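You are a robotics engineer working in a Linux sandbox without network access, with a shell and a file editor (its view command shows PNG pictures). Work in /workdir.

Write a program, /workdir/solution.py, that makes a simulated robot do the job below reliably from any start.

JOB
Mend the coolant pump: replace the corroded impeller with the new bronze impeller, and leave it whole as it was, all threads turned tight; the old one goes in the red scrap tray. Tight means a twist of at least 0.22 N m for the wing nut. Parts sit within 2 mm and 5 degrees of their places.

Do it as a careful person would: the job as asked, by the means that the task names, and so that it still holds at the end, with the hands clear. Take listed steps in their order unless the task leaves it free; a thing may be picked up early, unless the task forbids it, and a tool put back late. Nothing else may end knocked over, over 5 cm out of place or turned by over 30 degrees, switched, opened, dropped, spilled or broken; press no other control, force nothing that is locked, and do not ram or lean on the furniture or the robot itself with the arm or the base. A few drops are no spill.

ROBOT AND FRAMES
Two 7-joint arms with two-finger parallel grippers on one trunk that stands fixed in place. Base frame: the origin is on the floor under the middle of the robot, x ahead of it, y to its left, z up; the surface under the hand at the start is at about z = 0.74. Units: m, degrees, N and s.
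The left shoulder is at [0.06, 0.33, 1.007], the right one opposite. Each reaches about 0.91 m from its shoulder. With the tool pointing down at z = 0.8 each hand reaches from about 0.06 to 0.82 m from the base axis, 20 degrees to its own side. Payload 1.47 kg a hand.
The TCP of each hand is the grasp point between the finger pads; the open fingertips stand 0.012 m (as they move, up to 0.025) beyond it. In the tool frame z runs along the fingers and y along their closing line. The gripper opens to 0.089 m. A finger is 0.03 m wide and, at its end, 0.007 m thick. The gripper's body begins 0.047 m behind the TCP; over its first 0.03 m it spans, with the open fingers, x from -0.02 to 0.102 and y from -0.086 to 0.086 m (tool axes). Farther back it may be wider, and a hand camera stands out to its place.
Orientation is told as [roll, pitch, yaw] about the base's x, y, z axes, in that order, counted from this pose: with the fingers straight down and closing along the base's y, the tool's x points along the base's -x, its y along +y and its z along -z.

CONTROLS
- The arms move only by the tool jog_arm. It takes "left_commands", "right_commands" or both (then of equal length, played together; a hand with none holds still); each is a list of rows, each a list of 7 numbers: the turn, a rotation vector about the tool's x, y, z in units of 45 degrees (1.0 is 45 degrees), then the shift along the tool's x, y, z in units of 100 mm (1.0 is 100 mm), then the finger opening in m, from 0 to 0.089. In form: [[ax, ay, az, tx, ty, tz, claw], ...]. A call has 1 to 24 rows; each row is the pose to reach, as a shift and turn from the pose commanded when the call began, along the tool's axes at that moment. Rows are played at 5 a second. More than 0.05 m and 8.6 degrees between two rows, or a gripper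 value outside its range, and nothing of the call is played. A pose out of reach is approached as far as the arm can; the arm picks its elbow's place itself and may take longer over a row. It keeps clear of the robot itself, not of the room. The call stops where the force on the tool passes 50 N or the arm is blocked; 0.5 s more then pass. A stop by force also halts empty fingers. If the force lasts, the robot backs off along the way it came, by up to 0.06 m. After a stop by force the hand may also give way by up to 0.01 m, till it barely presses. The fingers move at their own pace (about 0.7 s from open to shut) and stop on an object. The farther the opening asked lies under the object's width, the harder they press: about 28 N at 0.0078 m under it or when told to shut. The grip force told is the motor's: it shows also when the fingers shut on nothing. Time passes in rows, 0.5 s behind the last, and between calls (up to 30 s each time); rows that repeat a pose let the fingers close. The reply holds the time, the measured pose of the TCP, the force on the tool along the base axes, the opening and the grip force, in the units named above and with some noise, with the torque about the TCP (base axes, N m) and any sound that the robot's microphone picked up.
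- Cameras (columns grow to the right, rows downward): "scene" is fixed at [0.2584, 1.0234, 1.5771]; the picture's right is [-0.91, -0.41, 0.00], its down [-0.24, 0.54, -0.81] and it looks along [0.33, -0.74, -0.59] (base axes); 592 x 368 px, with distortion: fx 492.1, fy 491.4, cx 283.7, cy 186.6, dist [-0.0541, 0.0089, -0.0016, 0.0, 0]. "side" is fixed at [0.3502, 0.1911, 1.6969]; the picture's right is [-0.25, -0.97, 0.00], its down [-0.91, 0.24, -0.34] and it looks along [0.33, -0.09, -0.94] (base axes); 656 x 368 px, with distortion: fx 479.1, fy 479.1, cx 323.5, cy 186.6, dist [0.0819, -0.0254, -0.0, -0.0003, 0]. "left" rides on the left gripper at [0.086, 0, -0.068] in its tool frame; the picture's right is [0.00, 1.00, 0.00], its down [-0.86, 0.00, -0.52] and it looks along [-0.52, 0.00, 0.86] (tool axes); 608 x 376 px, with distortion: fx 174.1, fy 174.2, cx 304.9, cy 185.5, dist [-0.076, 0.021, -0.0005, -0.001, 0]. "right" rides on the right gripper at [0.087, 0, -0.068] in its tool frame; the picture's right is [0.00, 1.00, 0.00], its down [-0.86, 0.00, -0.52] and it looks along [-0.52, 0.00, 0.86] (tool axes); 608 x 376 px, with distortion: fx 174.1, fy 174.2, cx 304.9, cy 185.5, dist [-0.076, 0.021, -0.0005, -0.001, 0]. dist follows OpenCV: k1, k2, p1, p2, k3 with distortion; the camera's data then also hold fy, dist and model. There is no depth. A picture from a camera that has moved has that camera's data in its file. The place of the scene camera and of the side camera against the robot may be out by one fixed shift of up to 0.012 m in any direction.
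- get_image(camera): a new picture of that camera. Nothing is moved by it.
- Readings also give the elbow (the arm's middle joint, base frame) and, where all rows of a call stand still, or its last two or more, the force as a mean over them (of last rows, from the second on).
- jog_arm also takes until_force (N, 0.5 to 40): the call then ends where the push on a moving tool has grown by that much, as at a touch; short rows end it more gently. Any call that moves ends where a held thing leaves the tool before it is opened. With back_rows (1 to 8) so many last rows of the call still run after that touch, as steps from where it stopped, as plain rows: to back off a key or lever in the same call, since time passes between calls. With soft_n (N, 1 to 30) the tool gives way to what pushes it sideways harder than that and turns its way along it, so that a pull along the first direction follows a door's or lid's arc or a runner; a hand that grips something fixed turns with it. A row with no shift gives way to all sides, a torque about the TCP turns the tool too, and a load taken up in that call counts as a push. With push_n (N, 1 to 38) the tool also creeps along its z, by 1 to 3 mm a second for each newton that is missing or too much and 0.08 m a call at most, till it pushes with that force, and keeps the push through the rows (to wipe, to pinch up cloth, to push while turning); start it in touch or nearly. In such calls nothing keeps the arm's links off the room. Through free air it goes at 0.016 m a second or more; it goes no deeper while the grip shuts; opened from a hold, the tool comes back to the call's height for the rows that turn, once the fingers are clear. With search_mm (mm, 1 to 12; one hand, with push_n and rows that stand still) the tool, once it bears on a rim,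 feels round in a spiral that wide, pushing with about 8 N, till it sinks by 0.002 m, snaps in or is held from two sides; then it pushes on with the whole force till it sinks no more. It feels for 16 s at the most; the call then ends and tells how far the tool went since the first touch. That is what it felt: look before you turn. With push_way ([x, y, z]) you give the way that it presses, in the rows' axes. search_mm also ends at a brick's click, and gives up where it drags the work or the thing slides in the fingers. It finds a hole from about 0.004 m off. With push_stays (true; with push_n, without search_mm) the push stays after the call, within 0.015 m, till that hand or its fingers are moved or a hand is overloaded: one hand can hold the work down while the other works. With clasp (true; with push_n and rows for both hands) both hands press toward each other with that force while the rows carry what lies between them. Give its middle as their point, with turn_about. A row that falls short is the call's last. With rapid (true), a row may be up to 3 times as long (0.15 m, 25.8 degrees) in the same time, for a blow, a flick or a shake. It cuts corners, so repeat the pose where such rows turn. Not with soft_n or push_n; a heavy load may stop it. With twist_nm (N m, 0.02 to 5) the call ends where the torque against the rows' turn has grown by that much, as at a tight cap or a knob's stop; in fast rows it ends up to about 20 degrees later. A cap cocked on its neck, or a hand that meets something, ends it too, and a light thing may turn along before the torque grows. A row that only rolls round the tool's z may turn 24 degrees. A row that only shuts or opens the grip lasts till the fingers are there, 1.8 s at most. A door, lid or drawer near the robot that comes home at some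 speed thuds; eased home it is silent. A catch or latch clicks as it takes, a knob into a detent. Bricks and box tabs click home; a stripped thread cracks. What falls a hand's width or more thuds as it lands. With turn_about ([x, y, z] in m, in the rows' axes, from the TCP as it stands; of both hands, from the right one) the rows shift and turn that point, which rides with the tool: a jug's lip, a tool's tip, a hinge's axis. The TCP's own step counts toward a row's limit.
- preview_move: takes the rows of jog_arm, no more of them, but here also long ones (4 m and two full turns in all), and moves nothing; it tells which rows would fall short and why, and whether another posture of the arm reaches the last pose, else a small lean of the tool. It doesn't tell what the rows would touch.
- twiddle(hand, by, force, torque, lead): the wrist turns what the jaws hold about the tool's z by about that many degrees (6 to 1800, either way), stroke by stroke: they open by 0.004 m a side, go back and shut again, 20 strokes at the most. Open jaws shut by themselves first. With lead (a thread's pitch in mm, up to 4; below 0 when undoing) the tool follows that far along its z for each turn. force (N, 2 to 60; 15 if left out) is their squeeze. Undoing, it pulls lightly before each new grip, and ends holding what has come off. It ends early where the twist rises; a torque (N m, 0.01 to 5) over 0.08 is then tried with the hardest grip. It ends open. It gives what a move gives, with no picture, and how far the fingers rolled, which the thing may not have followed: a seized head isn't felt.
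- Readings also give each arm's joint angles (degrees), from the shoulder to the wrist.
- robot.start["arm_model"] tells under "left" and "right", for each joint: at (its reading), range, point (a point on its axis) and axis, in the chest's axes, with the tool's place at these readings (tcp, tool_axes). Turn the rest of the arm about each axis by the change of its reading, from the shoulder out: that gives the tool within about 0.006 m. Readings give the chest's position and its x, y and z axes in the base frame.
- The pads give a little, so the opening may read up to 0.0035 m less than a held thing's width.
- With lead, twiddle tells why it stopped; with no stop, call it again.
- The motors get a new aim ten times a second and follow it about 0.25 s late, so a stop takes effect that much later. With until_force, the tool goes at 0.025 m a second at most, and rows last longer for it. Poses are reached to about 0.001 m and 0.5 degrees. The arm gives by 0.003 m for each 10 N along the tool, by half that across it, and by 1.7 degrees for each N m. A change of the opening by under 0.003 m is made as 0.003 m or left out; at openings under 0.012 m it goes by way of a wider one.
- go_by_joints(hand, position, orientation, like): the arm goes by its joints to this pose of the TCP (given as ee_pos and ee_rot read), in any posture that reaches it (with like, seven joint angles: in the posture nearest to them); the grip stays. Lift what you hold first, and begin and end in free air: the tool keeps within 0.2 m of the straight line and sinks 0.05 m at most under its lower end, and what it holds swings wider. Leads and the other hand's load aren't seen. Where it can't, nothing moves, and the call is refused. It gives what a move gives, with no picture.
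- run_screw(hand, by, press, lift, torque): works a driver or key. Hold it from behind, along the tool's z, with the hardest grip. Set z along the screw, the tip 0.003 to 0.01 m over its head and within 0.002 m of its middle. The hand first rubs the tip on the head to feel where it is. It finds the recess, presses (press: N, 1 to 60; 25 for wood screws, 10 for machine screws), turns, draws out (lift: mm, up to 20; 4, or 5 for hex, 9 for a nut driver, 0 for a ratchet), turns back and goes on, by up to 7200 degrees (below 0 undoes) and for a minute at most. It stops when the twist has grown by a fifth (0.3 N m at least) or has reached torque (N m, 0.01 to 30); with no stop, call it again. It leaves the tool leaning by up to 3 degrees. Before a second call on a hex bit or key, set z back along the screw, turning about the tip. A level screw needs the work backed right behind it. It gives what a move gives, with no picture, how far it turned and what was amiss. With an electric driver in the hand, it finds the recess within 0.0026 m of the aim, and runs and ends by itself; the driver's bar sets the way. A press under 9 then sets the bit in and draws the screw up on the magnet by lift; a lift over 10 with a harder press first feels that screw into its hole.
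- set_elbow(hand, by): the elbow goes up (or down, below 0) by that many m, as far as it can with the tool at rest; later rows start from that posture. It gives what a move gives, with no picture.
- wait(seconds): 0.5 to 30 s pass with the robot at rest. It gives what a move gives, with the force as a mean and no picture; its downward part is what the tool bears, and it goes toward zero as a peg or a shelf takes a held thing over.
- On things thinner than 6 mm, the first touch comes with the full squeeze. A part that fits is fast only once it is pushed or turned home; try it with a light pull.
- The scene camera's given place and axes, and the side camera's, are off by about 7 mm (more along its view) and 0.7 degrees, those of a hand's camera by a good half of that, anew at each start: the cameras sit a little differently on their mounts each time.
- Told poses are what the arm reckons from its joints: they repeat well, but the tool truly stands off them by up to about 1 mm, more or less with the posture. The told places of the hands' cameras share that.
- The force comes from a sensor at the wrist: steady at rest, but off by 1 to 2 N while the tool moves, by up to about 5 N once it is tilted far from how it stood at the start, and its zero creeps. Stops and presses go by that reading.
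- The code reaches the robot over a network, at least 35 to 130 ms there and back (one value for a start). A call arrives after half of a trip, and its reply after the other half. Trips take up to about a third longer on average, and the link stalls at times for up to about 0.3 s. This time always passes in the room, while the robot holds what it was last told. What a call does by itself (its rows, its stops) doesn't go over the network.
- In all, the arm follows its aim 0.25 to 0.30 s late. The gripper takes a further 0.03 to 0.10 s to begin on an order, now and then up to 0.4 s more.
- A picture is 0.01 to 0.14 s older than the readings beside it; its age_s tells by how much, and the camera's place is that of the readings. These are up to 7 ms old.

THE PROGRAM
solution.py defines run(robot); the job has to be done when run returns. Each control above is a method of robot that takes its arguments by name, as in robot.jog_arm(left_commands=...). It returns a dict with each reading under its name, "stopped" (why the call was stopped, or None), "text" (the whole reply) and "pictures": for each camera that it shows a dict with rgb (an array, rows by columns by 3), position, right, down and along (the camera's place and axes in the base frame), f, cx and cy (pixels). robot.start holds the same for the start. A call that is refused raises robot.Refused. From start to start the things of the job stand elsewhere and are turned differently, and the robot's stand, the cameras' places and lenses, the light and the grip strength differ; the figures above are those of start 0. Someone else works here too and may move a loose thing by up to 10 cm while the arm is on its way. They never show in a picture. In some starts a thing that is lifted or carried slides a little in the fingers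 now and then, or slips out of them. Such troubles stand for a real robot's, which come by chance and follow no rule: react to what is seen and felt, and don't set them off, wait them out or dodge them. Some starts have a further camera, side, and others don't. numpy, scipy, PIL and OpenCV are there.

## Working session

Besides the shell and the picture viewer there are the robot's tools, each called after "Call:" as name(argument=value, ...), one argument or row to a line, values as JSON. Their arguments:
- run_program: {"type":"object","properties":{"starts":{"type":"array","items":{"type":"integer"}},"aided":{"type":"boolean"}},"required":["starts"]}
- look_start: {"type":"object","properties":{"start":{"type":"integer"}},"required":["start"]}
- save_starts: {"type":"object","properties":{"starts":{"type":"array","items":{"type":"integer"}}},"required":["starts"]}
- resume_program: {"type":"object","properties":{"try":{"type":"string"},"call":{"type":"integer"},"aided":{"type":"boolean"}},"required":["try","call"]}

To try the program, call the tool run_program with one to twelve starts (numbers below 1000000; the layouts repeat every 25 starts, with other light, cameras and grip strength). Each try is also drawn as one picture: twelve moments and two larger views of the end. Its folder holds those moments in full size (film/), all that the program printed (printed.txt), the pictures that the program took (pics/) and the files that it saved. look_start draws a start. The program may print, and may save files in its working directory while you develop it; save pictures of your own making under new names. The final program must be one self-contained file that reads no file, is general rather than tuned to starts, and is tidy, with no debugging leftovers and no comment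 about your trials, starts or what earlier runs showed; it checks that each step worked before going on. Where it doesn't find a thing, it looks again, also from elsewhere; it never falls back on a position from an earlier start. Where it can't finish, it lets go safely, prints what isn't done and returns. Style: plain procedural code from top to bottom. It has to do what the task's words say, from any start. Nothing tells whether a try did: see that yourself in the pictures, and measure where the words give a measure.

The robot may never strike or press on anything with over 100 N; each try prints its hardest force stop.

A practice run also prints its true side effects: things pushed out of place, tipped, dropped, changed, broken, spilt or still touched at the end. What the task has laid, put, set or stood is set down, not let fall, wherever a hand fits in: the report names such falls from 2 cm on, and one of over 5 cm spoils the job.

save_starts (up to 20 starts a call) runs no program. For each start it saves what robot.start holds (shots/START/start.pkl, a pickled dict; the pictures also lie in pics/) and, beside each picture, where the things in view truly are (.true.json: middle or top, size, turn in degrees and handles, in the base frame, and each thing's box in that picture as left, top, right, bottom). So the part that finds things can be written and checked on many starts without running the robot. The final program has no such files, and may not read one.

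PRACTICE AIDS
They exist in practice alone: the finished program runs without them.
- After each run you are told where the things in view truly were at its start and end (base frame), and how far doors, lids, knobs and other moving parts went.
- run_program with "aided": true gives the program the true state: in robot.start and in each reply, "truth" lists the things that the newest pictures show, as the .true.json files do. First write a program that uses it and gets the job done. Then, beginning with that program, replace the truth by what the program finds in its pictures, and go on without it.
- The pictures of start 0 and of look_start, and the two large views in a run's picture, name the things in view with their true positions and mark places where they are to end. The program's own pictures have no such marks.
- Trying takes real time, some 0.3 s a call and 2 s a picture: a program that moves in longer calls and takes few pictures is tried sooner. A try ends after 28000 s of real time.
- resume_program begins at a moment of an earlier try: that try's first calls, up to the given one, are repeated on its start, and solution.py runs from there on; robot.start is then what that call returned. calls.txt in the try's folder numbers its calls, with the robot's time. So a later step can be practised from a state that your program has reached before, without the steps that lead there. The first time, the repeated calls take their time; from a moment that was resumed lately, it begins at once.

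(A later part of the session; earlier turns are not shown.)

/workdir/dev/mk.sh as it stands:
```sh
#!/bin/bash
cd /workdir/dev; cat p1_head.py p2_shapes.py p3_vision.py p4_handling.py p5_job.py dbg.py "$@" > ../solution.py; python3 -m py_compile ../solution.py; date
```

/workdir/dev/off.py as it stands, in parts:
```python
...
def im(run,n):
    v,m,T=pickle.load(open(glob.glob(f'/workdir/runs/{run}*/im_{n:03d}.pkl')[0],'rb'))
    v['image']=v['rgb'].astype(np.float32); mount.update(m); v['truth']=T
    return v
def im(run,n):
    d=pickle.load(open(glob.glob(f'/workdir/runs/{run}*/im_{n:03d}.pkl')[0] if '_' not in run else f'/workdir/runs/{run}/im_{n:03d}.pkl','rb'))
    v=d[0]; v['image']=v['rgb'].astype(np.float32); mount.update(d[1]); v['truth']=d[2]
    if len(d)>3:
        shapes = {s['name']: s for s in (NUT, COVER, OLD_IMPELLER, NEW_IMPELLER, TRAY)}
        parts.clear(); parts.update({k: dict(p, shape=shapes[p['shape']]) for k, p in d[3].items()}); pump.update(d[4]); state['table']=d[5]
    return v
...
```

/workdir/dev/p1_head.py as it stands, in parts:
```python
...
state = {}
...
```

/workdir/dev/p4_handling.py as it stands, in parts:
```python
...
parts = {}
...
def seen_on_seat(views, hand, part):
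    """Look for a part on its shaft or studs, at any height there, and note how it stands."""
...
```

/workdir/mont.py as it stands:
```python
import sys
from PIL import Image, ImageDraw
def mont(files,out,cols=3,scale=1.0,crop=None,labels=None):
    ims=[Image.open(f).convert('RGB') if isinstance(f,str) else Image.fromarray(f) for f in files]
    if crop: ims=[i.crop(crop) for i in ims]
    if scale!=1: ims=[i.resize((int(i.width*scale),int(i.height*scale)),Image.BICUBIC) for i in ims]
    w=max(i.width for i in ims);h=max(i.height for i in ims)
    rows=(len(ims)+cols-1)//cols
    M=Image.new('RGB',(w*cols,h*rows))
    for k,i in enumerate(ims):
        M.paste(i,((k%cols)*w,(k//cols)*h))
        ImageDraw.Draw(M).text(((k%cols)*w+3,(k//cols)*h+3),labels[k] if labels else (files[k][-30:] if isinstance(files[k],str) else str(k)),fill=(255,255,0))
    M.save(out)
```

```bash
cd /workdir/dev; cat p5_job.py; echo ------; cat dbg.py; echo ------; cat e18.py; echo -----; cat inj.py; echo -----; cat off.py; echo ----; cat t_survey.py; cat ed.py
```

```text
# ------------------------------------------------------------------------------------------------- nuts
# The fingers stand a little apart on both sides of the hub and push the wings round like a fork.

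FORK, STROKE_RANGE = 0.021, (45.0, 305.0)
WING_LAG, PINCH_LAG = 30.0, 21.0        # how far the forked and the shut fingers turn before they meet the wings
OVERRUN = 12.0                          # how far a brisk stroke carries a nut on after the twist has stopped it
TIGHT = 0.4                             # the twist that a nut has to bear, well over the 0.22 N m asked for


def stud_pose(hand, nut, height):
    return mounted(pose_of(*nut["axis"], height, np.degrees(np.arctan2(nut["axis"][1], nut["axis"][0]))), pump[hand])


def fork_pose(hand, nut, yaw):
    pose = within_reach(hand, stud_pose(hand, nut, NUT_SEAT + 0.02) * [1, 1, 1, 0, 0, 0])
    pose[2:4] = pose[2] - 0.007 + 0.02 * np.sin(np.radians(tilt(pose))), yaw
    pose[:3] -= 0.008 * rotation(pose)[:, 2]
    return pose


def stroke_start(hand, nut, way):
    """The yaw along the wings from which the wrist can turn farthest that way, and the yaw where it must stop."""
    first, last = sorted(bearing(hand, nut["pose"]) + SIDE[hand] * np.array(STROKE_RANGE), reverse=way < 0)
    start = nearest_angle(nut["pose"][3], first + 90 * way, 180)
    return start, last


def straddle(hand, nut, way):
    pose = fork_pose(hand, nut, stroke_start(hand, nut, way)[0])
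    travel(hand, within_reach(hand, raised(pose, 0.032)), NUT["opening"])
    settle(hand)
    if not move(hand, pose, step=0.006, until_force=6) and aim[hand][2] > pose[2] + 0.003:
        raise Mishap("the fingers met something beside a wing nut")


def spin(hand, nut, angle, twist):
    """Turn a straddled nut (anticlockwise above 0), stroke by stroke, and let go. Tells whether the twist stopped it."""
    way, goal, free = int(np.sign(angle)), nut["pose"][3] + angle, True
    while free and way * (goal - nut["pose"][3]) > 3:
        start, limit = stroke_start(hand, nut, way)
        by = way * min(way * (goal - nut["pose"][3]), way * (limit - start) - WING_LAG, 180)
        begin, end = fork_pose(hand, nut, start), fork_pose(hand, nut, start + by + way * WING_LAG)
        steps = [(aim[hand], NUT["opening"])] + line(aim[hand], begin, NUT["opening"], 0.04, 23.0)
        steps += [(begin, FORK)] + line(begin, end, FORK, 0.04, 23.0)
        free = follow(hand, steps, rapid=True, twist_nm=twist)
        turned = way * (aim[hand][3] - start) - WING_LAG + (0 if free else OVERRUN)
        nut["pose"][3] += way * np.clip(turned, 0, 180) * (grip[hand] == FORK)
    move(hand, aim[hand] - [0, 0, 0, way * 15, 0, 0])
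    set_fingers(hand, NUT["opening"])
    return not free


def remove_nut(number):
    nut = parts[number]
    if not nut["loose"]:
        hand = use(state["main"])
        if nut["doubtful"] and not seen_on_seat(look_round(hand, nut), hand, nut):
            nut["fallen"] = hand
            raise Mishap("a wing nut is not on its stud")
        left = (seat_of(hand, nut)[2] - nut["pose"][2]) / THREAD if nut["doubtful"] else 1
        half_turns = np.clip(round(left * HALF_TURNS), 1, HALF_TURNS) + 1
        nut["doubtful"] = True
        straddle(hand, nut, 1)
        lined_up = (bearing(hand, nut["pose"]) + SIDE[hand] * 40 - nut["pose"][3]) % 180
        if spin(hand, nut, 180 * (half_turns - (lined_up > 120)) + lined_up, 1.2):
            raise Mishap("a wing nut turns too hard")
        nut["pose"][2] = seat_of(hand, nut)[2]
    park(number)


def park(name):
    part = parts[name]
    hand, spot = pick_up(part, free_spot(part, state["main"]), 10)
    travel(hand, tool_for(part, raised(spot, HOVER)), part=part)
    check_grip(hand, part)
    set_down(hand, part, spot)


def refit_nut(number):
    """Spin a nut down to just above the cover, which would tip if one nut bore on it alone."""
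    nut = parts[number]
    if not nut["loose"]:
        remove_nut(number)
    hand, seat = pick_up(nut, stud_pose(state["main"], nut, NUT["seat"]), 10)
    seat[:3] = seat_of(hand, nut)[:3]
    push_home(hand, nut, seat)
    nut["pose"], nut["loose"] = pose_of(*seat[:3], nut["pose"][3]), False
    hand, top = use(state["main"]), nut["pose"][3]
    straddle(hand, nut, -1)
    spin(hand, nut, 55 - 180 * HALF_TURNS, 0.3)
    if top - nut["pose"][3] < 180 * (HALF_TURNS - 2):
        raise Mishap("a wing nut binds on its thread")
    nut["pose"][2], nut["doubtful"] = pump[hand][2] + NUT_SEAT, False


def make_snug(number):
    nut = parts[number]
    if nut["doubtful"]:
        refit_nut(number)
    hand = use(state["main"])
    straddle(hand, nut, -1)
    nut["snug"] = spin(hand, nut, -180 * 4, 0.1)
    if not nut["snug"]:
        nut["doubtful"] = True
        raise Mishap("a wing nut does not take its thread")


def tighten(number):
    """Shut the fingers on a nut, so that its twist can be felt, and turn on in small steps until it is tight."""
    hand, nut = use(state["main"]), parts[number]
    if not nut["snug"]:
        make_snug(number)
    straddle(hand, nut, -1)
    start, limit = stroke_start(hand, nut, -1)
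    zero = reading(hand, "ft_torque")[2]
    set_fingers(hand, 0.0)
    gripped, twist = holds(hand, nut), 0.0
    while gripped and twist < TIGHT and aim[hand][3] > max(limit - 10, start - 110):
        move(hand, fork_pose(hand, nut, min(aim[hand][3] - 4, start - 12)), hold=1)
        twist = reading(hand, "ft_torque")[2] - zero
    nut["pose"][3] += (aim[hand][3] + PINCH_LAG - start) * gripped
    set_fingers(hand, NUT["opening"])
    if not gripped:
        seen_on_seat(look_round(hand, nut), hand, nut)
        raise Mishap("the grip missed a wing nut")
    if twist < TIGHT:
        nut["snug"] = False
        raise Mishap("a wing nut is not tight yet")


# -------------------------------------------------------------------------------------------------- job


def first_sight(views, shape, hand_for):
    """A rough place for a thing, from the views or else from lookouts over the bench."""
    for view in views:
        for place in blobs(view, shape)[:1]:
            yield place
    for place in ((0.5, 0.1), (0.5, -0.1), (0.5, 0.3), (0.5, -0.3)):
        hand = use(hand_for(place))
        move(hand, stance(hand, place, state["table"] + 0.28, 30), turn=22, hold=1)
        yield from blobs(look(hand), shape)[:2]


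def hand_on_side(place):
    return "left" if place[1] > 0 else "right"


def find_pump(views):
    for place in first_sight(views, CLOSED_PUMP, hand_on_side):
        hand = use(hand_on_side(place))
        move(hand, stance(hand, place - [0.03, 0], state["table"] + 0.2, 30), 0.06, turn=22, hold=1)
        view = look(hand)
        for spot in blobs(view, CLOSED_PUMP, np.linalg.norm(GRID - place, axis=-1) < 0.1):
            pose = scan([view], CLOSED_PUMP, pose_of(*spot, state["table"]), 0.036, np.arange(-180, 180, 3))
            pose, agreement = fit([view], CLOSED_PUMP, pose, [0.01, 0.01, 0.008, 3, 0.3, 0.3], reaches=WIDE)
            if agreement > 0.55:
                return pose
    raise Trouble("the pump is nowhere to be seen")


def survey_pump(hand, pose):
    """Measure the pump and the mount of the hand's camera from four sides, and the height by touch."""
    use(hand)
    move(hand, stance(hand, pose, max(aim[hand][2], pose[2] + 0.16), 300), 0.06, turn=22)
    views = []
    for roll in (300, 210, 120, 30):
        move(hand, stance(hand, pose, pose[2] + TUBE_TOP + 0.022, roll), turn=22, hold=2)
        views.append(look(hand))
    mount[hand] = np.zeros(6)
    pose, _ = fit(views, CLOSED_PUMP, pose, [0.01, 0.01, 0.008, 3, 0.15, 0.15], reaches=(8, *WIDE), calibrate=hand)
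    start = stance(hand, pose, pose[2] + TUBE_TOP + 0.012, 30)
    move(hand, start, 0.03)
    if not lower(hand, 0.026):
        raise Trouble("the pump is not where the camera shows it")
    pose[2] = aim[hand][2] - TUBE_TOP - 0.012 * np.sin(np.radians(tilt(start)))
    move(hand, raised(start, 0.01))
    pose, agreement = fit(views, CLOSED_PUMP, pose, [0.003, 0.003, 0.0002, 1, 0.1, 0.1], reaches=WIDE, calibrate=hand)
    if agreement < 0.55:
        raise Trouble("the pump does not look as expected")
    pump[hand], state["table"] = pose * [1, 1, 1, 1, 0, 0], pose[2]
    return views


def survey():
    views = [view_from(camera, state["reply"]["pictures"][camera])
             for camera in ("left", "right", "side", "scene") if camera in state["reply"]["pictures"]]
    pose = find_pump(views)
    main = state["main"] = hand_on_side(pose)
    survey_pump("left" if main == "right" else "right", pose)
    close_views = survey_pump(main, pose)
    state["bare"] = np.any([paint_map(view, 0)["bench"] for view in views + close_views], 0) & (GRID[..., 0] > 0.33)
    state["bare"] = share(state["bare"], 0, 0.009) > 0.7
    for number, stud in enumerate(STUDS):
        nut = parts[number] = dict(shape=NUT, axis=stud, pose=mounted(pose_of(*stud, NUT_SEAT), pump[main]), loose=False)
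        nut["doubtful"] = not seen_on_seat(close_views, main, nut)
    parts["cover"] = dict(shape=COVER, axis=(0, 0), pose=raised(pump[main], COVER_SEAT), loose=False)
    parts["old"] = dict(shape=OLD_IMPELLER, axis=(0, 0), pose=raised(pump[main], IMPELLER_SEAT), loose=False)
    for name, shape in (("tray", TRAY), ("new", NEW_IMPELLER)):
        away = np.linalg.norm(GRID - pose[:2], axis=-1) > 0.1
        places = [place for view in views + close_views for place in blobs(view, shape, away)[:1]]
        place = min(places, key=lambda a: sum(apart(a, b) for b in places)) if places else pose[:2] - [0.15, 0]
        part = parts[name] = dict(shape=shape, axis=(0, 0), pose=pose_of(*place, state["table"]), loose=True)
        if any(recognise([view], part, 0.06) for view in close_views + views[:2]):
            part["pose"][2] = state["table"]


def scrap_old_impeller():
    old, tray = parts["old"], parts["tray"]
    if tray.pop("lost", False):
        locate(use(hand_on_side(tray["pose"])), tray)
    hand, target = pick_up(old, raised(tray["pose"], TRAY_FLOOR), 10)
    for _ in range(5):
        target[:3] = *tray["pose"][:2], state["table"] + TRAY_FLOOR
        travel(hand, within_reach(hand, tool_for(old, raised(target, TRAY_RIM + 0.012))), part=old)
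        view = check_grip(hand, old)
        if not recognise([view], tray, 0.16, [(OLD_IMPELLER, mounted(old["in_hand"], view["hand"]))]):
            tray["lost"] = True
            raise Mishap("the tray is out of sight")
        if apart(tray["pose"], target) < 0.012:
            break
    else:
        raise Mishap("the tray does not stay in one place")
    target[:2] = tray["pose"][:2]
    set_down(hand, old, target)
    locate(hand, tray)
    if apart(tray["pose"], old["pose"]) > 0.015:
        locate(hand, old)
    if apart(tray["pose"], old["pose"]) > 0.04:
        raise Mishap("the corroded impeller is not in the tray")


def fit_into_pump(name, period):
    part = parts[name]
    hand, planned = pick_up(part, seat_of(state["main"], part), period)
    seat = seat_of(hand, part)
    seat[3] = nearest_angle(seat[3], planned[3], period)
    push_home(hand, part, seat)
    settle(hand)
    pose, agreement = fit([look(hand)], part["shape"], seat, [0.002, 0.002, 0.002, 3, 3, 3])
    if agreement < 0.45 or np.linalg.norm(pose[:3] - seat[:3]) > 0.002 or tilt(pose) > 2:
        part["fallen"] = hand
        raise Mishap(f"the {part['shape']['name']} does not sit right")
    part["pose"], part["loose"] = seat, False


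def run(robot):
    state.update(robot=robot, reply=robot.start, table=0.74, held=None, stopped=set(SIDE))
    for hand in SIDE:
        aim[hand], grip[hand] = measured(hand), 0.089
    nuts = range(len(STUDS))
    to_do = [("find the pump", survey),
             *[("take the wing nuts off", remove_nut, number) for number in nuts],
             ("lift the cover off", park, "cover"),
             ("put the corroded impeller in the scrap tray", scrap_old_impeller),
             ("fit the bronze impeller", fit_into_pump, "new", 60),
             ("put the cover back", fit_into_pump, "cover", 360),
             *[("screw the wing nuts on", refit_nut, number) for number in nuts],
             *[("tighten the wing nuts", make_snug, number) for number in nuts],
             *[("tighten the wing nuts", tighten, number) for number in [*nuts, *nuts]]]
    try:
        while to_do:
            persist(*to_do[0][1:])
            to_do.pop(0)
        print("The pump is mended.")
    except Trouble as trouble:
        print(f"Stopped because {trouble}. Not done:", "; ".join(dict.fromkeys(step[0] for step in to_do)))
    for _ in range(3):
        try:
            recover()
            for hand in SIDE:
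                rest(hand)
            break
        except (Mishap, robot.Refused) as mishap:
            print(mishap)
------

import pickle, traceback, time as _time
np.set_printoptions(precision=4, suppress=True, linewidth=200)
def mm(p): return 'None' if p is None else '[%.1f %.1f %.1f|%.1f %.1f %.1f]' % (*(np.array(p[:3]) * 1000), *p[3:6])
_log = open('log.txt', 'w')
def L(*a):
    _log.write('%6.1f #%d ' % (state['reply']['t'], _calls[0]) + ' '.join(str(x) for x in a) + '\n'); _log.flush()
_calls = [0]; _n = [0]
class _Robot:
    def __init__(s, r): s.r = r
    def __getattr__(s, k):
        f = getattr(s.r, k)
        if k in ('start', 'Refused'): return f
        def g(**kw):
            r = f(**kw); _calls[0] += 1
            if r.get('truth'): state['truth'] = r['truth']
            ex = [l[:130] for l in r.get('text', '').split('\n') if l and not l.startswith(('t:', 'left_', 'right_', 'chest', 'left joints allow', 'right joints allow')) and 'changed by as much' not in l]
            if ex and k != 'get_image': L('   !!', k, ex)
            return r
        return g
def show(hand, tag=''):
    r = state['reply']; q = measured(hand)
    L(tag, hand[0], mm(q), 'F', r[hand+'_force'], 'T', r[hand+'_ft_torque'], 'o', r[hand+'_opening'], r[hand+'_gripper_force'])
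_look = look
def look(camera):
    v = _look(camera)
    pickle.dump(({k: x for k, x in v.items() if k != 'image'}, dict(mount), state.get('truth'), {k: dict(p, shape=p['shape']['name']) for k, p in parts.items()}, dict(pump), state['table']), open('im_%03d.pkl' % _n[0], 'wb'))
    L('   look', _n[0], camera); _n[0] += 1
    return v
def tr(name, near=None):
    T = [t for t in state.get('truth', []) if t['name'] == name]
    if near is not None: T = sorted(T, key=lambda t: apart(t['centre'], near))[:1]
    return [(t['centre'], t['yaw'], t['tilt']) for t in T]
def _trp(part):
    n = part['shape']['name']; return tr({'cover': 'pump cover', 'scrap tray': 'red scrap tray'}.get(n, n), part.get('pose') if not state.get('held') or state['held'][1] is not part else aim[state['held'][0]]) or ''
def _wrap(name, after, before=None):
    if name not in globals(): return
    f = globals()[name]
    def g(*a, **k):
        b = before(*a, **k) if before else None
        r = f(*a, **k); after(r, b, *a, **k); return r
    globals()[name] = g
_wrap('fit', lambda r, b, views, shape, pose, *a, **k: L('     fit', shape.get('name', 'pump'), mm(r[0]), 'd', np.round((r[0] - pose)[:3] * 1000, 1), 'q %.2f' % r[1], mount[k['calibrate']] if k.get('calibrate') else ''))
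_wrap('plan_grip', lambda r, b, part, *a: L('  plan', part['shape']['name'], mm(part['pose']), r and (r[0], mm(r[1]), mm(r[2])), 'cpu %.1f' % (_time.process_time() - b)), lambda *a: _time.process_time())
_wrap('lower', lambda r, b, hand, *a, **k: show(hand, '  lower %s sank %.1f' % (r, (b - aim[hand][2]) * 1000)), lambda hand, *a, **k: aim[hand][2])
_wrap('set_fingers', lambda r, b, hand, o: show(hand, '  fingers %.3f' % o))
_wrap('check_grip', lambda r, b, hand, part, *a: L('  grip', mm(b), '->', mm(part['in_hand']), _trp(part)), lambda hand, part, *a: part['in_hand'].copy())
_wrap('release', lambda r, b, hand, part: L('  released', part['shape']['name'], mm(part['pose']), _trp(part)))
_wrap('spin', lambda r, b, hand, nut, angle, *a, **k: (L('  spin', round(angle), a, '->', r, 'turned %.0f' % (nut['pose'][3] - b), 'wing %.0f' % ((nut['pose'][3] + 90) % 180 - 90), _trp(nut)), show(hand, '     ')), lambda hand, nut, *a, **k: nut['pose'][3])
_wrap('recover', lambda r, b: None, lambda: L('RECOVER', traceback.format_exc().strip().split('\n')[-1], [(t['name'], t['centre'], t['tilt']) for t in state.get('truth', []) if 'centre' in t and t['name'] != 'leaflet']))
def _save(tag):
    pickle.dump(dict(parts={k: dict(p, shape=p['shape']['name']) for k, p in parts.items()}, pump=dict(pump), mount=dict(mount), aim=dict(aim), grip=dict(grip), calls=_calls[0],
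        state={k: v for k, v in state.items() if k not in ('robot', 'reply', 'held', 'truth')}), open('st_%d.pkl' % _calls[0], 'wb'))
_wrap('persist', lambda *a: None, lambda step, *a: (L('STEP', step.__name__), _save(step.__name__)))
def restore(robot, path):
    d = pickle.load(open(path, 'rb')) if isinstance(path, str) else pickle.loads(path)
    shapes = {s['name']: s for s in (NUT, COVER, OLD_IMPELLER, NEW_IMPELLER, TRAY)}
    parts.update({k: dict(p, shape=shapes[p['shape']]) for k, p in d['parts'].items()}); pump.update(d['pump']); mount.update(d['mount']); aim.update(d['aim']); grip.update(d['grip'])
    state.update(d['state'], robot=_Robot(robot), reply=robot.start, held=None); _calls[0] = d['calls']
if 'run' in globals():
    _run = run
    def run(robot):
        state['truth'] = robot.start.get('truth') or []
        _run(_Robot(robot))
_wrap('find_fallen', lambda r, b, hand, part: L('  FOUND', part['shape']['name'], mm(part['pose']), part['loose'], _trp(part)))
_wrap('locate', lambda r, b, hand, part: L('  located', part['shape']['name'], r, mm(part['pose']), _trp(part)))
------
_rng = np.random.default_rng(int(_time.time() * 1000) % 100000)
def nuts_true(): return [(t['centre'], t['yaw'], t['tilt']) for t in state.get('truth', []) if t['name'] == 'wing nut' and t['centre'][2] < 0.8]
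_wrap('stand_up', lambda *a: L('STOOD', nuts_true()), lambda nut: L('STANDING', mm(nut['pose']), [k for k, f in enumerate(NUT_FORMS) if f is nut['shape']], nuts_true()))
def topple(k):
    nut = parts[k]
    hand, spot = pick_up(nut, free_spot(nut, state['main']), 10)
    spot = spot + [_rng.uniform(-0.02, 0.05), _rng.uniform(-0.05, 0.05), 0, 0, 0, 0]
    p = pose_of(*spot[:2], state['table'] + _rng.uniform(0.04, 0.07), bearing(hand, spot) + SIDE[hand] * 180)
    p = mounted(pose_of(0, 0, 0, 0, (_rng.uniform(-20, 20), 50)), p)
    travel(hand, p, part=nut); set_fingers(hand, 0.046); state['held'] = None
    move(hand, raised(aim[hand], 0.03))
    nut.update(pose=at_height(spot, state['table']), fallen=hand)
    L('TOPPLED')
def run(robot):
    state['truth'] = robot.start.get('truth') or []
    state.update(robot=_Robot(robot), reply=robot.start, table=0.74, held=None, stopped=set(SIDE))
    for hand in SIDE:
        aim[hand], grip[hand] = measured(hand), 0.089
    survey()
    k = 1
    try:
        persist(remove_nut, k)
        while state['reply']['t'] < 600:
            persist(topple, k)
            persist(lambda: None)
    except Trouble as e:
        L('TROUBLE', e, nuts_true()); recover()
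-----
_rng = np.random.default_rng(int(_time.time() * 1000) % 100000)
_armed = [None]
_follow = follow
def follow(hand, way, **o):
    if state['held'] and state['held'][0] == hand and _armed[0] is not None and grip[hand] == 0 and way[-1][1] == 0:
        d = np.cumsum([np.linalg.norm(b[0][:3] - a[0][:3]) for a, b in zip([(aim[hand], 0)] + way, way)])
        if d[-1] > _armed[0]:
            k = int(np.argmax(d > _armed[0])); _armed[0] = None; part = state['held'][1]
            w = way[:k] + [(p, reading(hand, 'opening') + 0.008) for p, _ in (way + way[-1:] * 2)[k:k + 2]]
            o.pop('until_force', None)
            _follow(hand, w, **o); _follow(hand, [(aim[hand], 0.0)] * 3)
            L('DROP', part['shape']['name'], 'at', mm(mounted(part['in_hand'], way[k][0])), '->', _trp(part), 'pump', mm(pump[hand]))
            return False
        _armed[0] -= d[-1]
    return _follow(hand, way, **o)
def arm_drop():
    _armed[0] = _rng.choice([_rng.uniform(0.012, 0.03), _rng.uniform(0.03, 0.25)])
-----
import pickle,glob,json,sys,time
sys.path.insert(0,'/workdir')
exec(''.join(open('/workdir/dev/'+f).read() for f in sorted(glob.glob1('/workdir/dev','p[1-5]_*.py'))))
from mont import mont
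np.set_printoptions(precision=4, suppress=True, linewidth=200)
state['table']=0.74
def shot(s):
    r=pickle.load(open(f'/workdir/shots/{s}/start.pkl','rb')); state['reply']=r
    T={}
    for f in glob.glob(f'/workdir/shots/{s}/pics/*.true.json'):
        for t in json.load(open(f))['things']: T[t['name']]=t
    return {c:view_from(c,p) for c,p in r['pictures'].items()},T
def old(run,tag,hand):
    r,pic=pickle.load(open(glob.glob(f'/workdir/runs/{run}*/im_{tag}.pkl')[0] if '_' not in run else f'/workdir/runs/{run}/im_{tag}.pkl','rb')); state['reply']=r
    return view_from(hand,pic)
def draw(v,shape,pose,others=(),scale=4,pad=14,size=None):
    e,P,uv,n=outline(v,shape,pose,others); al=project(v,placed(shape['edges'][:,:3],pose))
    x0,y0=np.maximum(al.min(0).astype(int)-pad,0); x1,y1=al.max(0).astype(int)+pad
    crop=v['rgb'][y0:y1,x0:x1]
    if size: scale=size/max(crop.shape[:2])
    im=cv2.resize(crop,None,fx=scale,fy=scale,interpolation=cv2.INTER_CUBIC)
    for p in uv: cv2.circle(im,(int(round((p[0]-x0+0.5)*scale-0.5)),int(round((p[1]-y0+0.5)*scale-0.5))),1,(255,0,255),-1)
    return im
def im(run,n):
    v,m,T=pickle.load(open(glob.glob(f'/workdir/runs/{run}*/im_{n:03d}.pkl')[0],'rb'))
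    v['image']=v['rgb'].astype(np.float32); mount.update(m); v['truth']=T
    return v
def im(run,n):
    d=pickle.load(open(glob.glob(f'/workdir/runs/{run}*/im_{n:03d}.pkl')[0] if '_' not in run else f'/workdir/runs/{run}/im_{n:03d}.pkl','rb'))
    v=d[0]; v['image']=v['rgb'].astype(np.float32); mount.update(d[1]); v['truth']=d[2]
    if len(d)>3:
        shapes = {s['name']: s for s in (NUT, COVER, OLD_IMPELLER, NEW_IMPELLER, TRAY)}
        parts.clear(); parts.update({k: dict(p, shape=shapes[p['shape']]) for k, p in d[3].items()}); pump.update(d[4]); state['table']=d[5]
    return v
def mm(p): return 'None' if p is None else '[%.1f %.1f %.1f|%.1f %.1f %.1f]' % (*(np.array(p[:3]) * 1000), *p[3:6])
----
from off import *
import os
for d in sorted(glob.glob('/workdir/runs/023_start*')):
    run=os.path.basename(d); im(run,9); P=dict(pump); V=[im(run,n) for n in range(5,9)]; im(run,9)
    hand=V[0]['camera']; state['main']=hand; out=[]
    _fit=fit; qs=[]
    def fit(*a,**k):
        r=_fit(*a,**k); qs.append(r[1]); return r
    for k in range(3):
        qs.clear(); nut=parts[k]; s=seen_on_seat(V,hand,nut); out.append('%s %.2f %s'%(s,max(qs),np.round(nut['pose'][2:]*[1000,1,1,1],1)))
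    fit=_fit
    print(run,out)
def sub(f, a, b, n=1):
    s = open(f).read(); assert s.count(a) >= 1, (f, a); open(f, 'w').write(s.replace(a, b) if n == 0 else s.replace(a, b, n))
def cut(f, start, end, new):
    s = open(f).read(); i = s.index(start); j = s.index(end, i) if end else len(s); open(f, 'w').write(s[:i] + new + s[j:])
P1,P2,P3,P4,P5='p1_head.py p2_shapes.py p3_vision.py p4_handling.py p5_job.py'.split()
```

```bash
cd /workdir/dev; cat > t_survey.py <<'E'
import off
from off import *
import os
_fit=off.fit; qs=[]
def f2(*a,**k):
    r=_fit(*a,**k); qs.append(r[1]); return r
off.fit=f2
for d in sorted(glob.glob('/workdir/runs/023_start*')):
    run=os.path.basename(d); im(run,9); P=dict(pump); V=[im(run,n) for n in range(5,9)]; im(run,9)
    hand=V[0]['camera']; state['main']=hand; out=[]
    for k in range(3):
        qs.clear(); nut=parts[k]; old=nut['pose'].copy(); s=seen_on_seat(V,hand,nut); out.append('%s %.2f %s'%(s,max(qs),np.round((nut['pose']-old)*[1000,1000,1000,1,1,1],1)))
    print(run,out)
E
python3 t_survey.py
```

```text
023_start26 ['True 0.52 [   -0.      0.     -7.7 -2634.1     0.5    -1.1]', 'True 0.66 [  -0.    -0.5    0.1 -359.9   -0.4   -0. ]', 'True 0.67 [ 0.1  0.3 -0.   0.1  0.1 -0.1]']
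023_start36 ['True 0.66 [    0.1     0.     -8.  -2627.6     0.1    -0.9]', 'True 0.62 [   0.3    0.    -0.  -359.9    0.2   -0. ]', 'True 0.71 [ 0.1  0.1 -0.   0.1 -0.2 -0.1]']
023_start37 ['True 0.60 [   -0.1     0.1    -8.1 -2629.5     0.7    -1.3]', 'True 0.69 [  -0.    -0.4   -0.  -360.     0.3   -0.2]', 'True 0.68 [-0.   0.1 -0.   0.2 -0.4 -0.5]']
023_start39 ['True 0.65 [   -0.1     0.2    -8.  -2625.9    -0.     -0.8]', 'True 0.70 [   0.3   -0.2    0.  -360.    -0.1   -0.4]', 'True 0.71 [-0.   0.5  0.   0.1 -0.6  0.1]']
023_start41 ['True 0.65 [    0.      0.2    -7.4 -2596.9     0.4    -1. ]', 'True 0.68 [  -0.1    0.1   -0.  -360.    -0.4   -0.3]', 'True 0.70 [ 0.   0.3 -0.   0.   0.1 -0.3]']
023_start43 ['True 0.65 [   -0.1     0.1    -7.7 -2591.2     0.5    -1. ]', 'True 0.69 [   0.1   -0.     0.  -359.9    0.4   -0.3]', 'True 0.61 [ 0.   0.3  0.2 -0.2  0.3  0.1]']
023_start45 ['True 0.59 [   -0.1    -0.     -7.8 -2628.      0.1    -1. ]', 'True 0.67 [   0.2   -0.3   -0.  -360.     0.4   -0.1]', 'True 0.67 [ 0.   0.2  0.1  0.  -0.2 -0.1]']
023_start58 ['True 0.57 [   -0.3     0.2    -7.7 -2627.7    -0.5    -1.2]', 'True 0.67 [   0.1   -0.1    0.2 -360.1    0.1   -0.4]', 'True 0.68 [-0.1  0.4 -0.   0.  -0.4 -0.2]']
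023_start59 ['True 0.61 [   -0.3    -0.1    -7.7 -2623.3     0.2    -1.1]', 'True 0.70 [   0.1   -0.2    0.  -360.    -0.    -0.3]', 'True 0.64 [-0.1  0.3  0.1 -0.2  0.1 -0.5]']
023_start69 ['True 0.64 [   -0.2     0.1    -7.6 -2624.3    -0.     -0.9]', 'True 0.63 [  -0.    -0.    -0.  -360.2    0.2   -0.4]', 'True 0.62 [-0.3  0.2  0.  -0.   0.3 -0.3]']
023_start73 ['True 0.65 [    0.      0.1    -7.8 -2627.4     0.1    -1.4]', 'True 0.67 [   0.3   -0.1    0.  -360.    -0.2   -0.1]', 'True 0.66 [-0.   0.2 -0.2  0.8 -0.2 -0.1]']
023_start74 ['True 0.68 [   -0.1     0.1    -8.  -2628.3     0.4    -1.2]', 'True 0.63 [   0.1   -0.3   -0.  -360.     0.2   -0.3]', 'True 0.63 [ 0.1  0.2 -0.   0.1 -0.2 -0.1]']
```

```bash
cd /workdir/dev; grep -n "def read_nut" -A22 bak3/p*.py; cat res.sh
```

```text
bak3/p5_job.py:54:def read_nut(views, hand, nut):
bak3/p5_job.py-55-    """Where a nut sits on its stud and how its wings stand. Tells whether it is there at all."""
bak3/p5_job.py-56-    cover = [(COVER, raised(pump[hand], COVER_SEAT))]
bak3/p5_job.py-57-    tries = [scan(views, NUT, stud_pose(hand, nut, NUT_SEAT + rise), 0, np.arange(0, 180, 5), cover)
bak3/p5_job.py-58-             for rise in (0, THREAD / 2, THREAD)]
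bak3/p5_job.py-59-    pose, agreement = max((fit(views, NUT, pose, [0.0004, 0.0004, 0.002, 5, 0.3, 0.3], cover, NARROW) for pose in tries),
bak3/p5_job.py-60-                          key=lambda result: result[1])
bak3/p5_job.py-61-    nut["pose"] = pose_of(*stud_pose(hand, nut, 0)[:2], *pose[2:4])
bak3/p5_job.py-62-    return agreement > 0.4
bak3/p5_job.py-63-
bak3/p5_job.py-64-
bak3/p5_job.py-65-def remove_nut(number):
bak3/p5_job.py-66-    nut = parts[number]
bak3/p5_job.py-67-    if not nut["loose"]:
bak3/p5_job.py-68-        hand = use(state["main"])
bak3/p5_job.py-69-        if nut["doubtful"] and not read_nut(look_round(hand, nut), hand, nut):
bak3/p5_job.py-70-            nut["fallen"] = hand
bak3/p5_job.py-71-            raise Mishap("a wing nut is not on its stud")
bak3/p5_job.py-72-        left = (seat_of(hand, nut)[2] - nut["pose"][2]) / THREAD if nut["doubtful"] else 1
bak3/p5_job.py-73-        half_turns = np.clip(round(left * HALF_TURNS), 1, HALF_TURNS) + 1
bak3/p5_job.py-74-        nut["doubtful"] = True
bak3/p5_job.py-75-        straddle(hand, nut, 1)
bak3/p5_job.py-76-        lined_up = (bearing(hand, nut["pose"]) + SIDE[hand] * 40 - nut["pose"][3]) % 180
#!/bin/bash
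# res.sh statefile extra.py : builds solution.py with the state embedded as STATE
cd /workdir/dev
python3 - "$1" > /tmp/st.py <<'PY'
import sys,base64,zlib
print("import base64,zlib\nSTATE=zlib.decompress(base64.b64decode(%r))" % base64.b64encode(zlib.compress(open(sys.argv[1],'rb').read())).decode())
PY
shift
./mk.sh /tmp/st.py "$@"
```

```bash
cd /workdir/dev; ./mk.sh e18.py
```

```text
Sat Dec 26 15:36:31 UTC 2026
```

Call:
run_program(
  starts=[0,1,2,3],
  aided=true,
)

```text
start 0: the program ran to its end; ended at 606 s after 337 calls; force stops 0; side effects: none; picture: runs/025_start0/film.png
truly, at the start (base frame, m): bronze impeller middle [0.712, 0.372, 0.754], turned -107.0 degrees; pump cover middle [0.671, 0.13, 0.824], turned -90.0 degrees; wing nut middle [0.726, 0.13, 0.822], turned -90.0 degrees; wing nut middle [0.627, 0.187, 0.822], turned -90.0 degrees; wing nut middle [0.627, 0.073, 0.822], turned -90.0 degrees; corroded impeller middle [0.66, 0.13, 0.797], turned -90.0 degrees; scrap top [0.677, -0.083, 0.744], turned -102.0 degrees
truly, at the end (base frame, m): bronze impeller middle [0.712, 0.372, 0.754], turned -107.0 degrees; pump cover middle [0.672, 0.13, 0.824], turned -90.0 degrees; wing nut middle [0.726, 0.13, 0.822], turned -90.0 degrees; wing nut middle [0.529, 0.111, 0.747], turned 36.0 degrees; wing nut middle [0.627, 0.073, 0.822], turned -90.0 degrees; corroded impeller middle [0.66, 0.13, 0.797], turned -90.0 degrees; scrap top [0.677, -0.083, 0.744], turned -102.0 degrees; red scrap tray middle [0.677, -0.083, 0.755], turned -102.0 degrees
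a wing nut has toppled; trying again
the wing nut slipped out of the fingers; trying again
the wing nut slipped out of the fingers; trying again
the fingers met something beside the wing nut; trying again
the fingers met something beside the wing nut; trying again
the fingers met something beside the wing nut; trying again
the fingers met something beside the wing nut; trying again
the fingers met something beside the wing nut; trying again
the fingers met something beside the wing nut; trying again
the fingers met something beside the wing nut; trying again
the fingers met something beside the wing nut; trying again

start 1: the program ran to its end; ended at 704 s after 422 calls; force stops 0; side effects: none; picture: runs/025_start1/film.png
truly, at the start (base frame, m): bronze impeller middle [0.637, 0.302, 0.754], turned -11.0 degrees; pump cover middle [0.671, 0.13, 0.824], turned -90.0 degrees; wing nut middle [0.726, 0.13, 0.822], turned -90.0 degrees; wing nut middle [0.627, 0.187, 0.822], turned -90.0 degrees; wing nut middle [0.627, 0.073, 0.822], turned -90.0 degrees; corroded impeller middle [0.66, 0.13, 0.797], turned -90.0 degrees; scrap top [0.589, -0.033, 0.744], turned -83.0 degrees; red scrap tray middle [0.589, -0.033, 0.755], turned -83.0 degrees
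truly, at the end (base frame, m): bronze impeller middle [0.637, 0.302, 0.754], turned -11.0 degrees; pump cover middle [0.672, 0.13, 0.824], turned -90.0 degrees; wing nut middle [0.726, 0.13, 0.822], turned -90.0 degrees; wing nut middle [0.565, 0.405, 0.747], turned -35.0 degrees; wing nut middle [0.627, 0.073, 0.822], turned -90.0 degrees; corroded impeller middle [0.66, 0.13, 0.797], turned -90.0 degrees; scrap top [0.589, -0.033, 0.744], turned -83.0 degrees; leaflet middle [0.891, 0.12, 0.873], turned -89.0 degrees
the wing nut slipped out of the fingers; trying again
a wing nut has toppled; trying again
a wing nut has toppled; trying again
a wing nut has toppled; trying again
the wing nut slipped out of the fingers; trying again
a wing nut has toppled; trying again
a wing nut has toppled; trying again
the fingers met something beside the wing nut; trying again
the fingers met something beside the wing nut; trying again
the fingers met something beside the wing nut; trying again
the fingers met something beside the wing nut; trying again
the fingers met something beside the wing nut; trying again
the fingers met something beside the wing nut; trying again
the fingers met something beside the wing nut; trying again
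the fingers met something beside the wing nut; trying again

start 2: the program ran to its end; ended at 526 s after 260 calls; force stops 0; side effects: none; picture: runs/025_start2/film.png
truly, at the start (base frame, m): bronze impeller middle [0.612, 0.16, 0.754], turned -44.0 degrees; pump cover middle [0.622, -0.02, 0.824], turned -90.0 degrees; wing nut middle [0.676, -0.02, 0.822], turned -90.0 degrees; wing nut middle [0.577, 0.037, 0.822], turned -90.0 degrees; wing nut middle [0.577, -0.077, 0.822], turned -90.0 degrees; corroded impeller middle [0.61, -0.02, 0.797], turned -90.0 degrees; scrap top [0.71, -0.244, 0.744], turned -96.0 degrees; red scrap tray middle [0.71, -0.244, 0.755], turned -96.0 degrees
truly, at the end (base frame, m): bronze impeller middle [0.612, 0.16, 0.754], turned -44.0 degrees; pump cover middle [0.622, -0.02, 0.824], turned -90.0 degrees; wing nut middle [0.676, -0.02, 0.822], turned -90.0 degrees; wing nut middle [0.534, 0.165, 0.75], turned 62.0 degrees; wing nut middle [0.577, -0.077, 0.822], turned -90.0 degrees; corroded impeller middle [0.61, -0.02, 0.797], turned -90.0 degrees; scrap top [0.71, -0.244, 0.744], turned -96.0 degrees; red scrap tray middle [0.71, -0.244, 0.755], turned -96.0 degrees
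a wing nut does not lie as it seemed to; trying again

start 3: the program ran to its end; ended at 647 s after 502 calls; force stops 0; side effects: none; picture: runs/025_start3/film.png
truly, at the start (base frame, m): bronze impeller middle [0.527, 0.133, 0.754], turned -95.0 degrees; pump cover middle [0.672, -0.07, 0.824], turned -90.0 degrees; wing nut middle [0.726, -0.07, 0.822], turned -90.0 degrees; wing nut middle [0.627, -0.013, 0.822], turned -90.0 degrees; wing nut middle [0.627, -0.127, 0.822], turned -90.0 degrees; corroded impeller middle [0.66, -0.07, 0.797], turned -90.0 degrees; scrap top [0.688, -0.251, 0.744], turned -95.0 degrees
truly, at the end (base frame, m): bronze impeller middle [0.527, 0.133, 0.754], turned -95.0 degrees; pump cover middle [0.672, -0.07, 0.824], turned -90.0 degrees; wing nut middle [0.726, -0.07, 0.822], turned -90.0 degrees; wing nut middle [0.558, -0.068, 0.748], turned -126.0 degrees; wing nut middle [0.627, -0.127, 0.822], turned -90.0 degrees; corroded impeller middle [0.66, -0.07, 0.797], turned -90.0 degrees; scrap top [0.688, -0.251, 0.744], turned -95.0 degrees; red scrap tray middle [0.688, -0.251, 0.755], turned -95.0 degrees; leaflet middle [0.923, -0.077, 0.873], turned -100.0 degrees
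the wing nut does not stay in one place; trying again
the wing nut does not stay in one place; trying again
the wing nut does not stay in one place; trying again
the wing nut does not stay in one place; trying again
the wing nut does not stay in one place; trying again
the wing nut does not stay in one place; trying again
the wing nut does not stay in one place; trying again
the wing nut does not stay in one place; trying again
the wing nut does not stay in one place; trying again
the wing nut does not stay in one place; trying again
```

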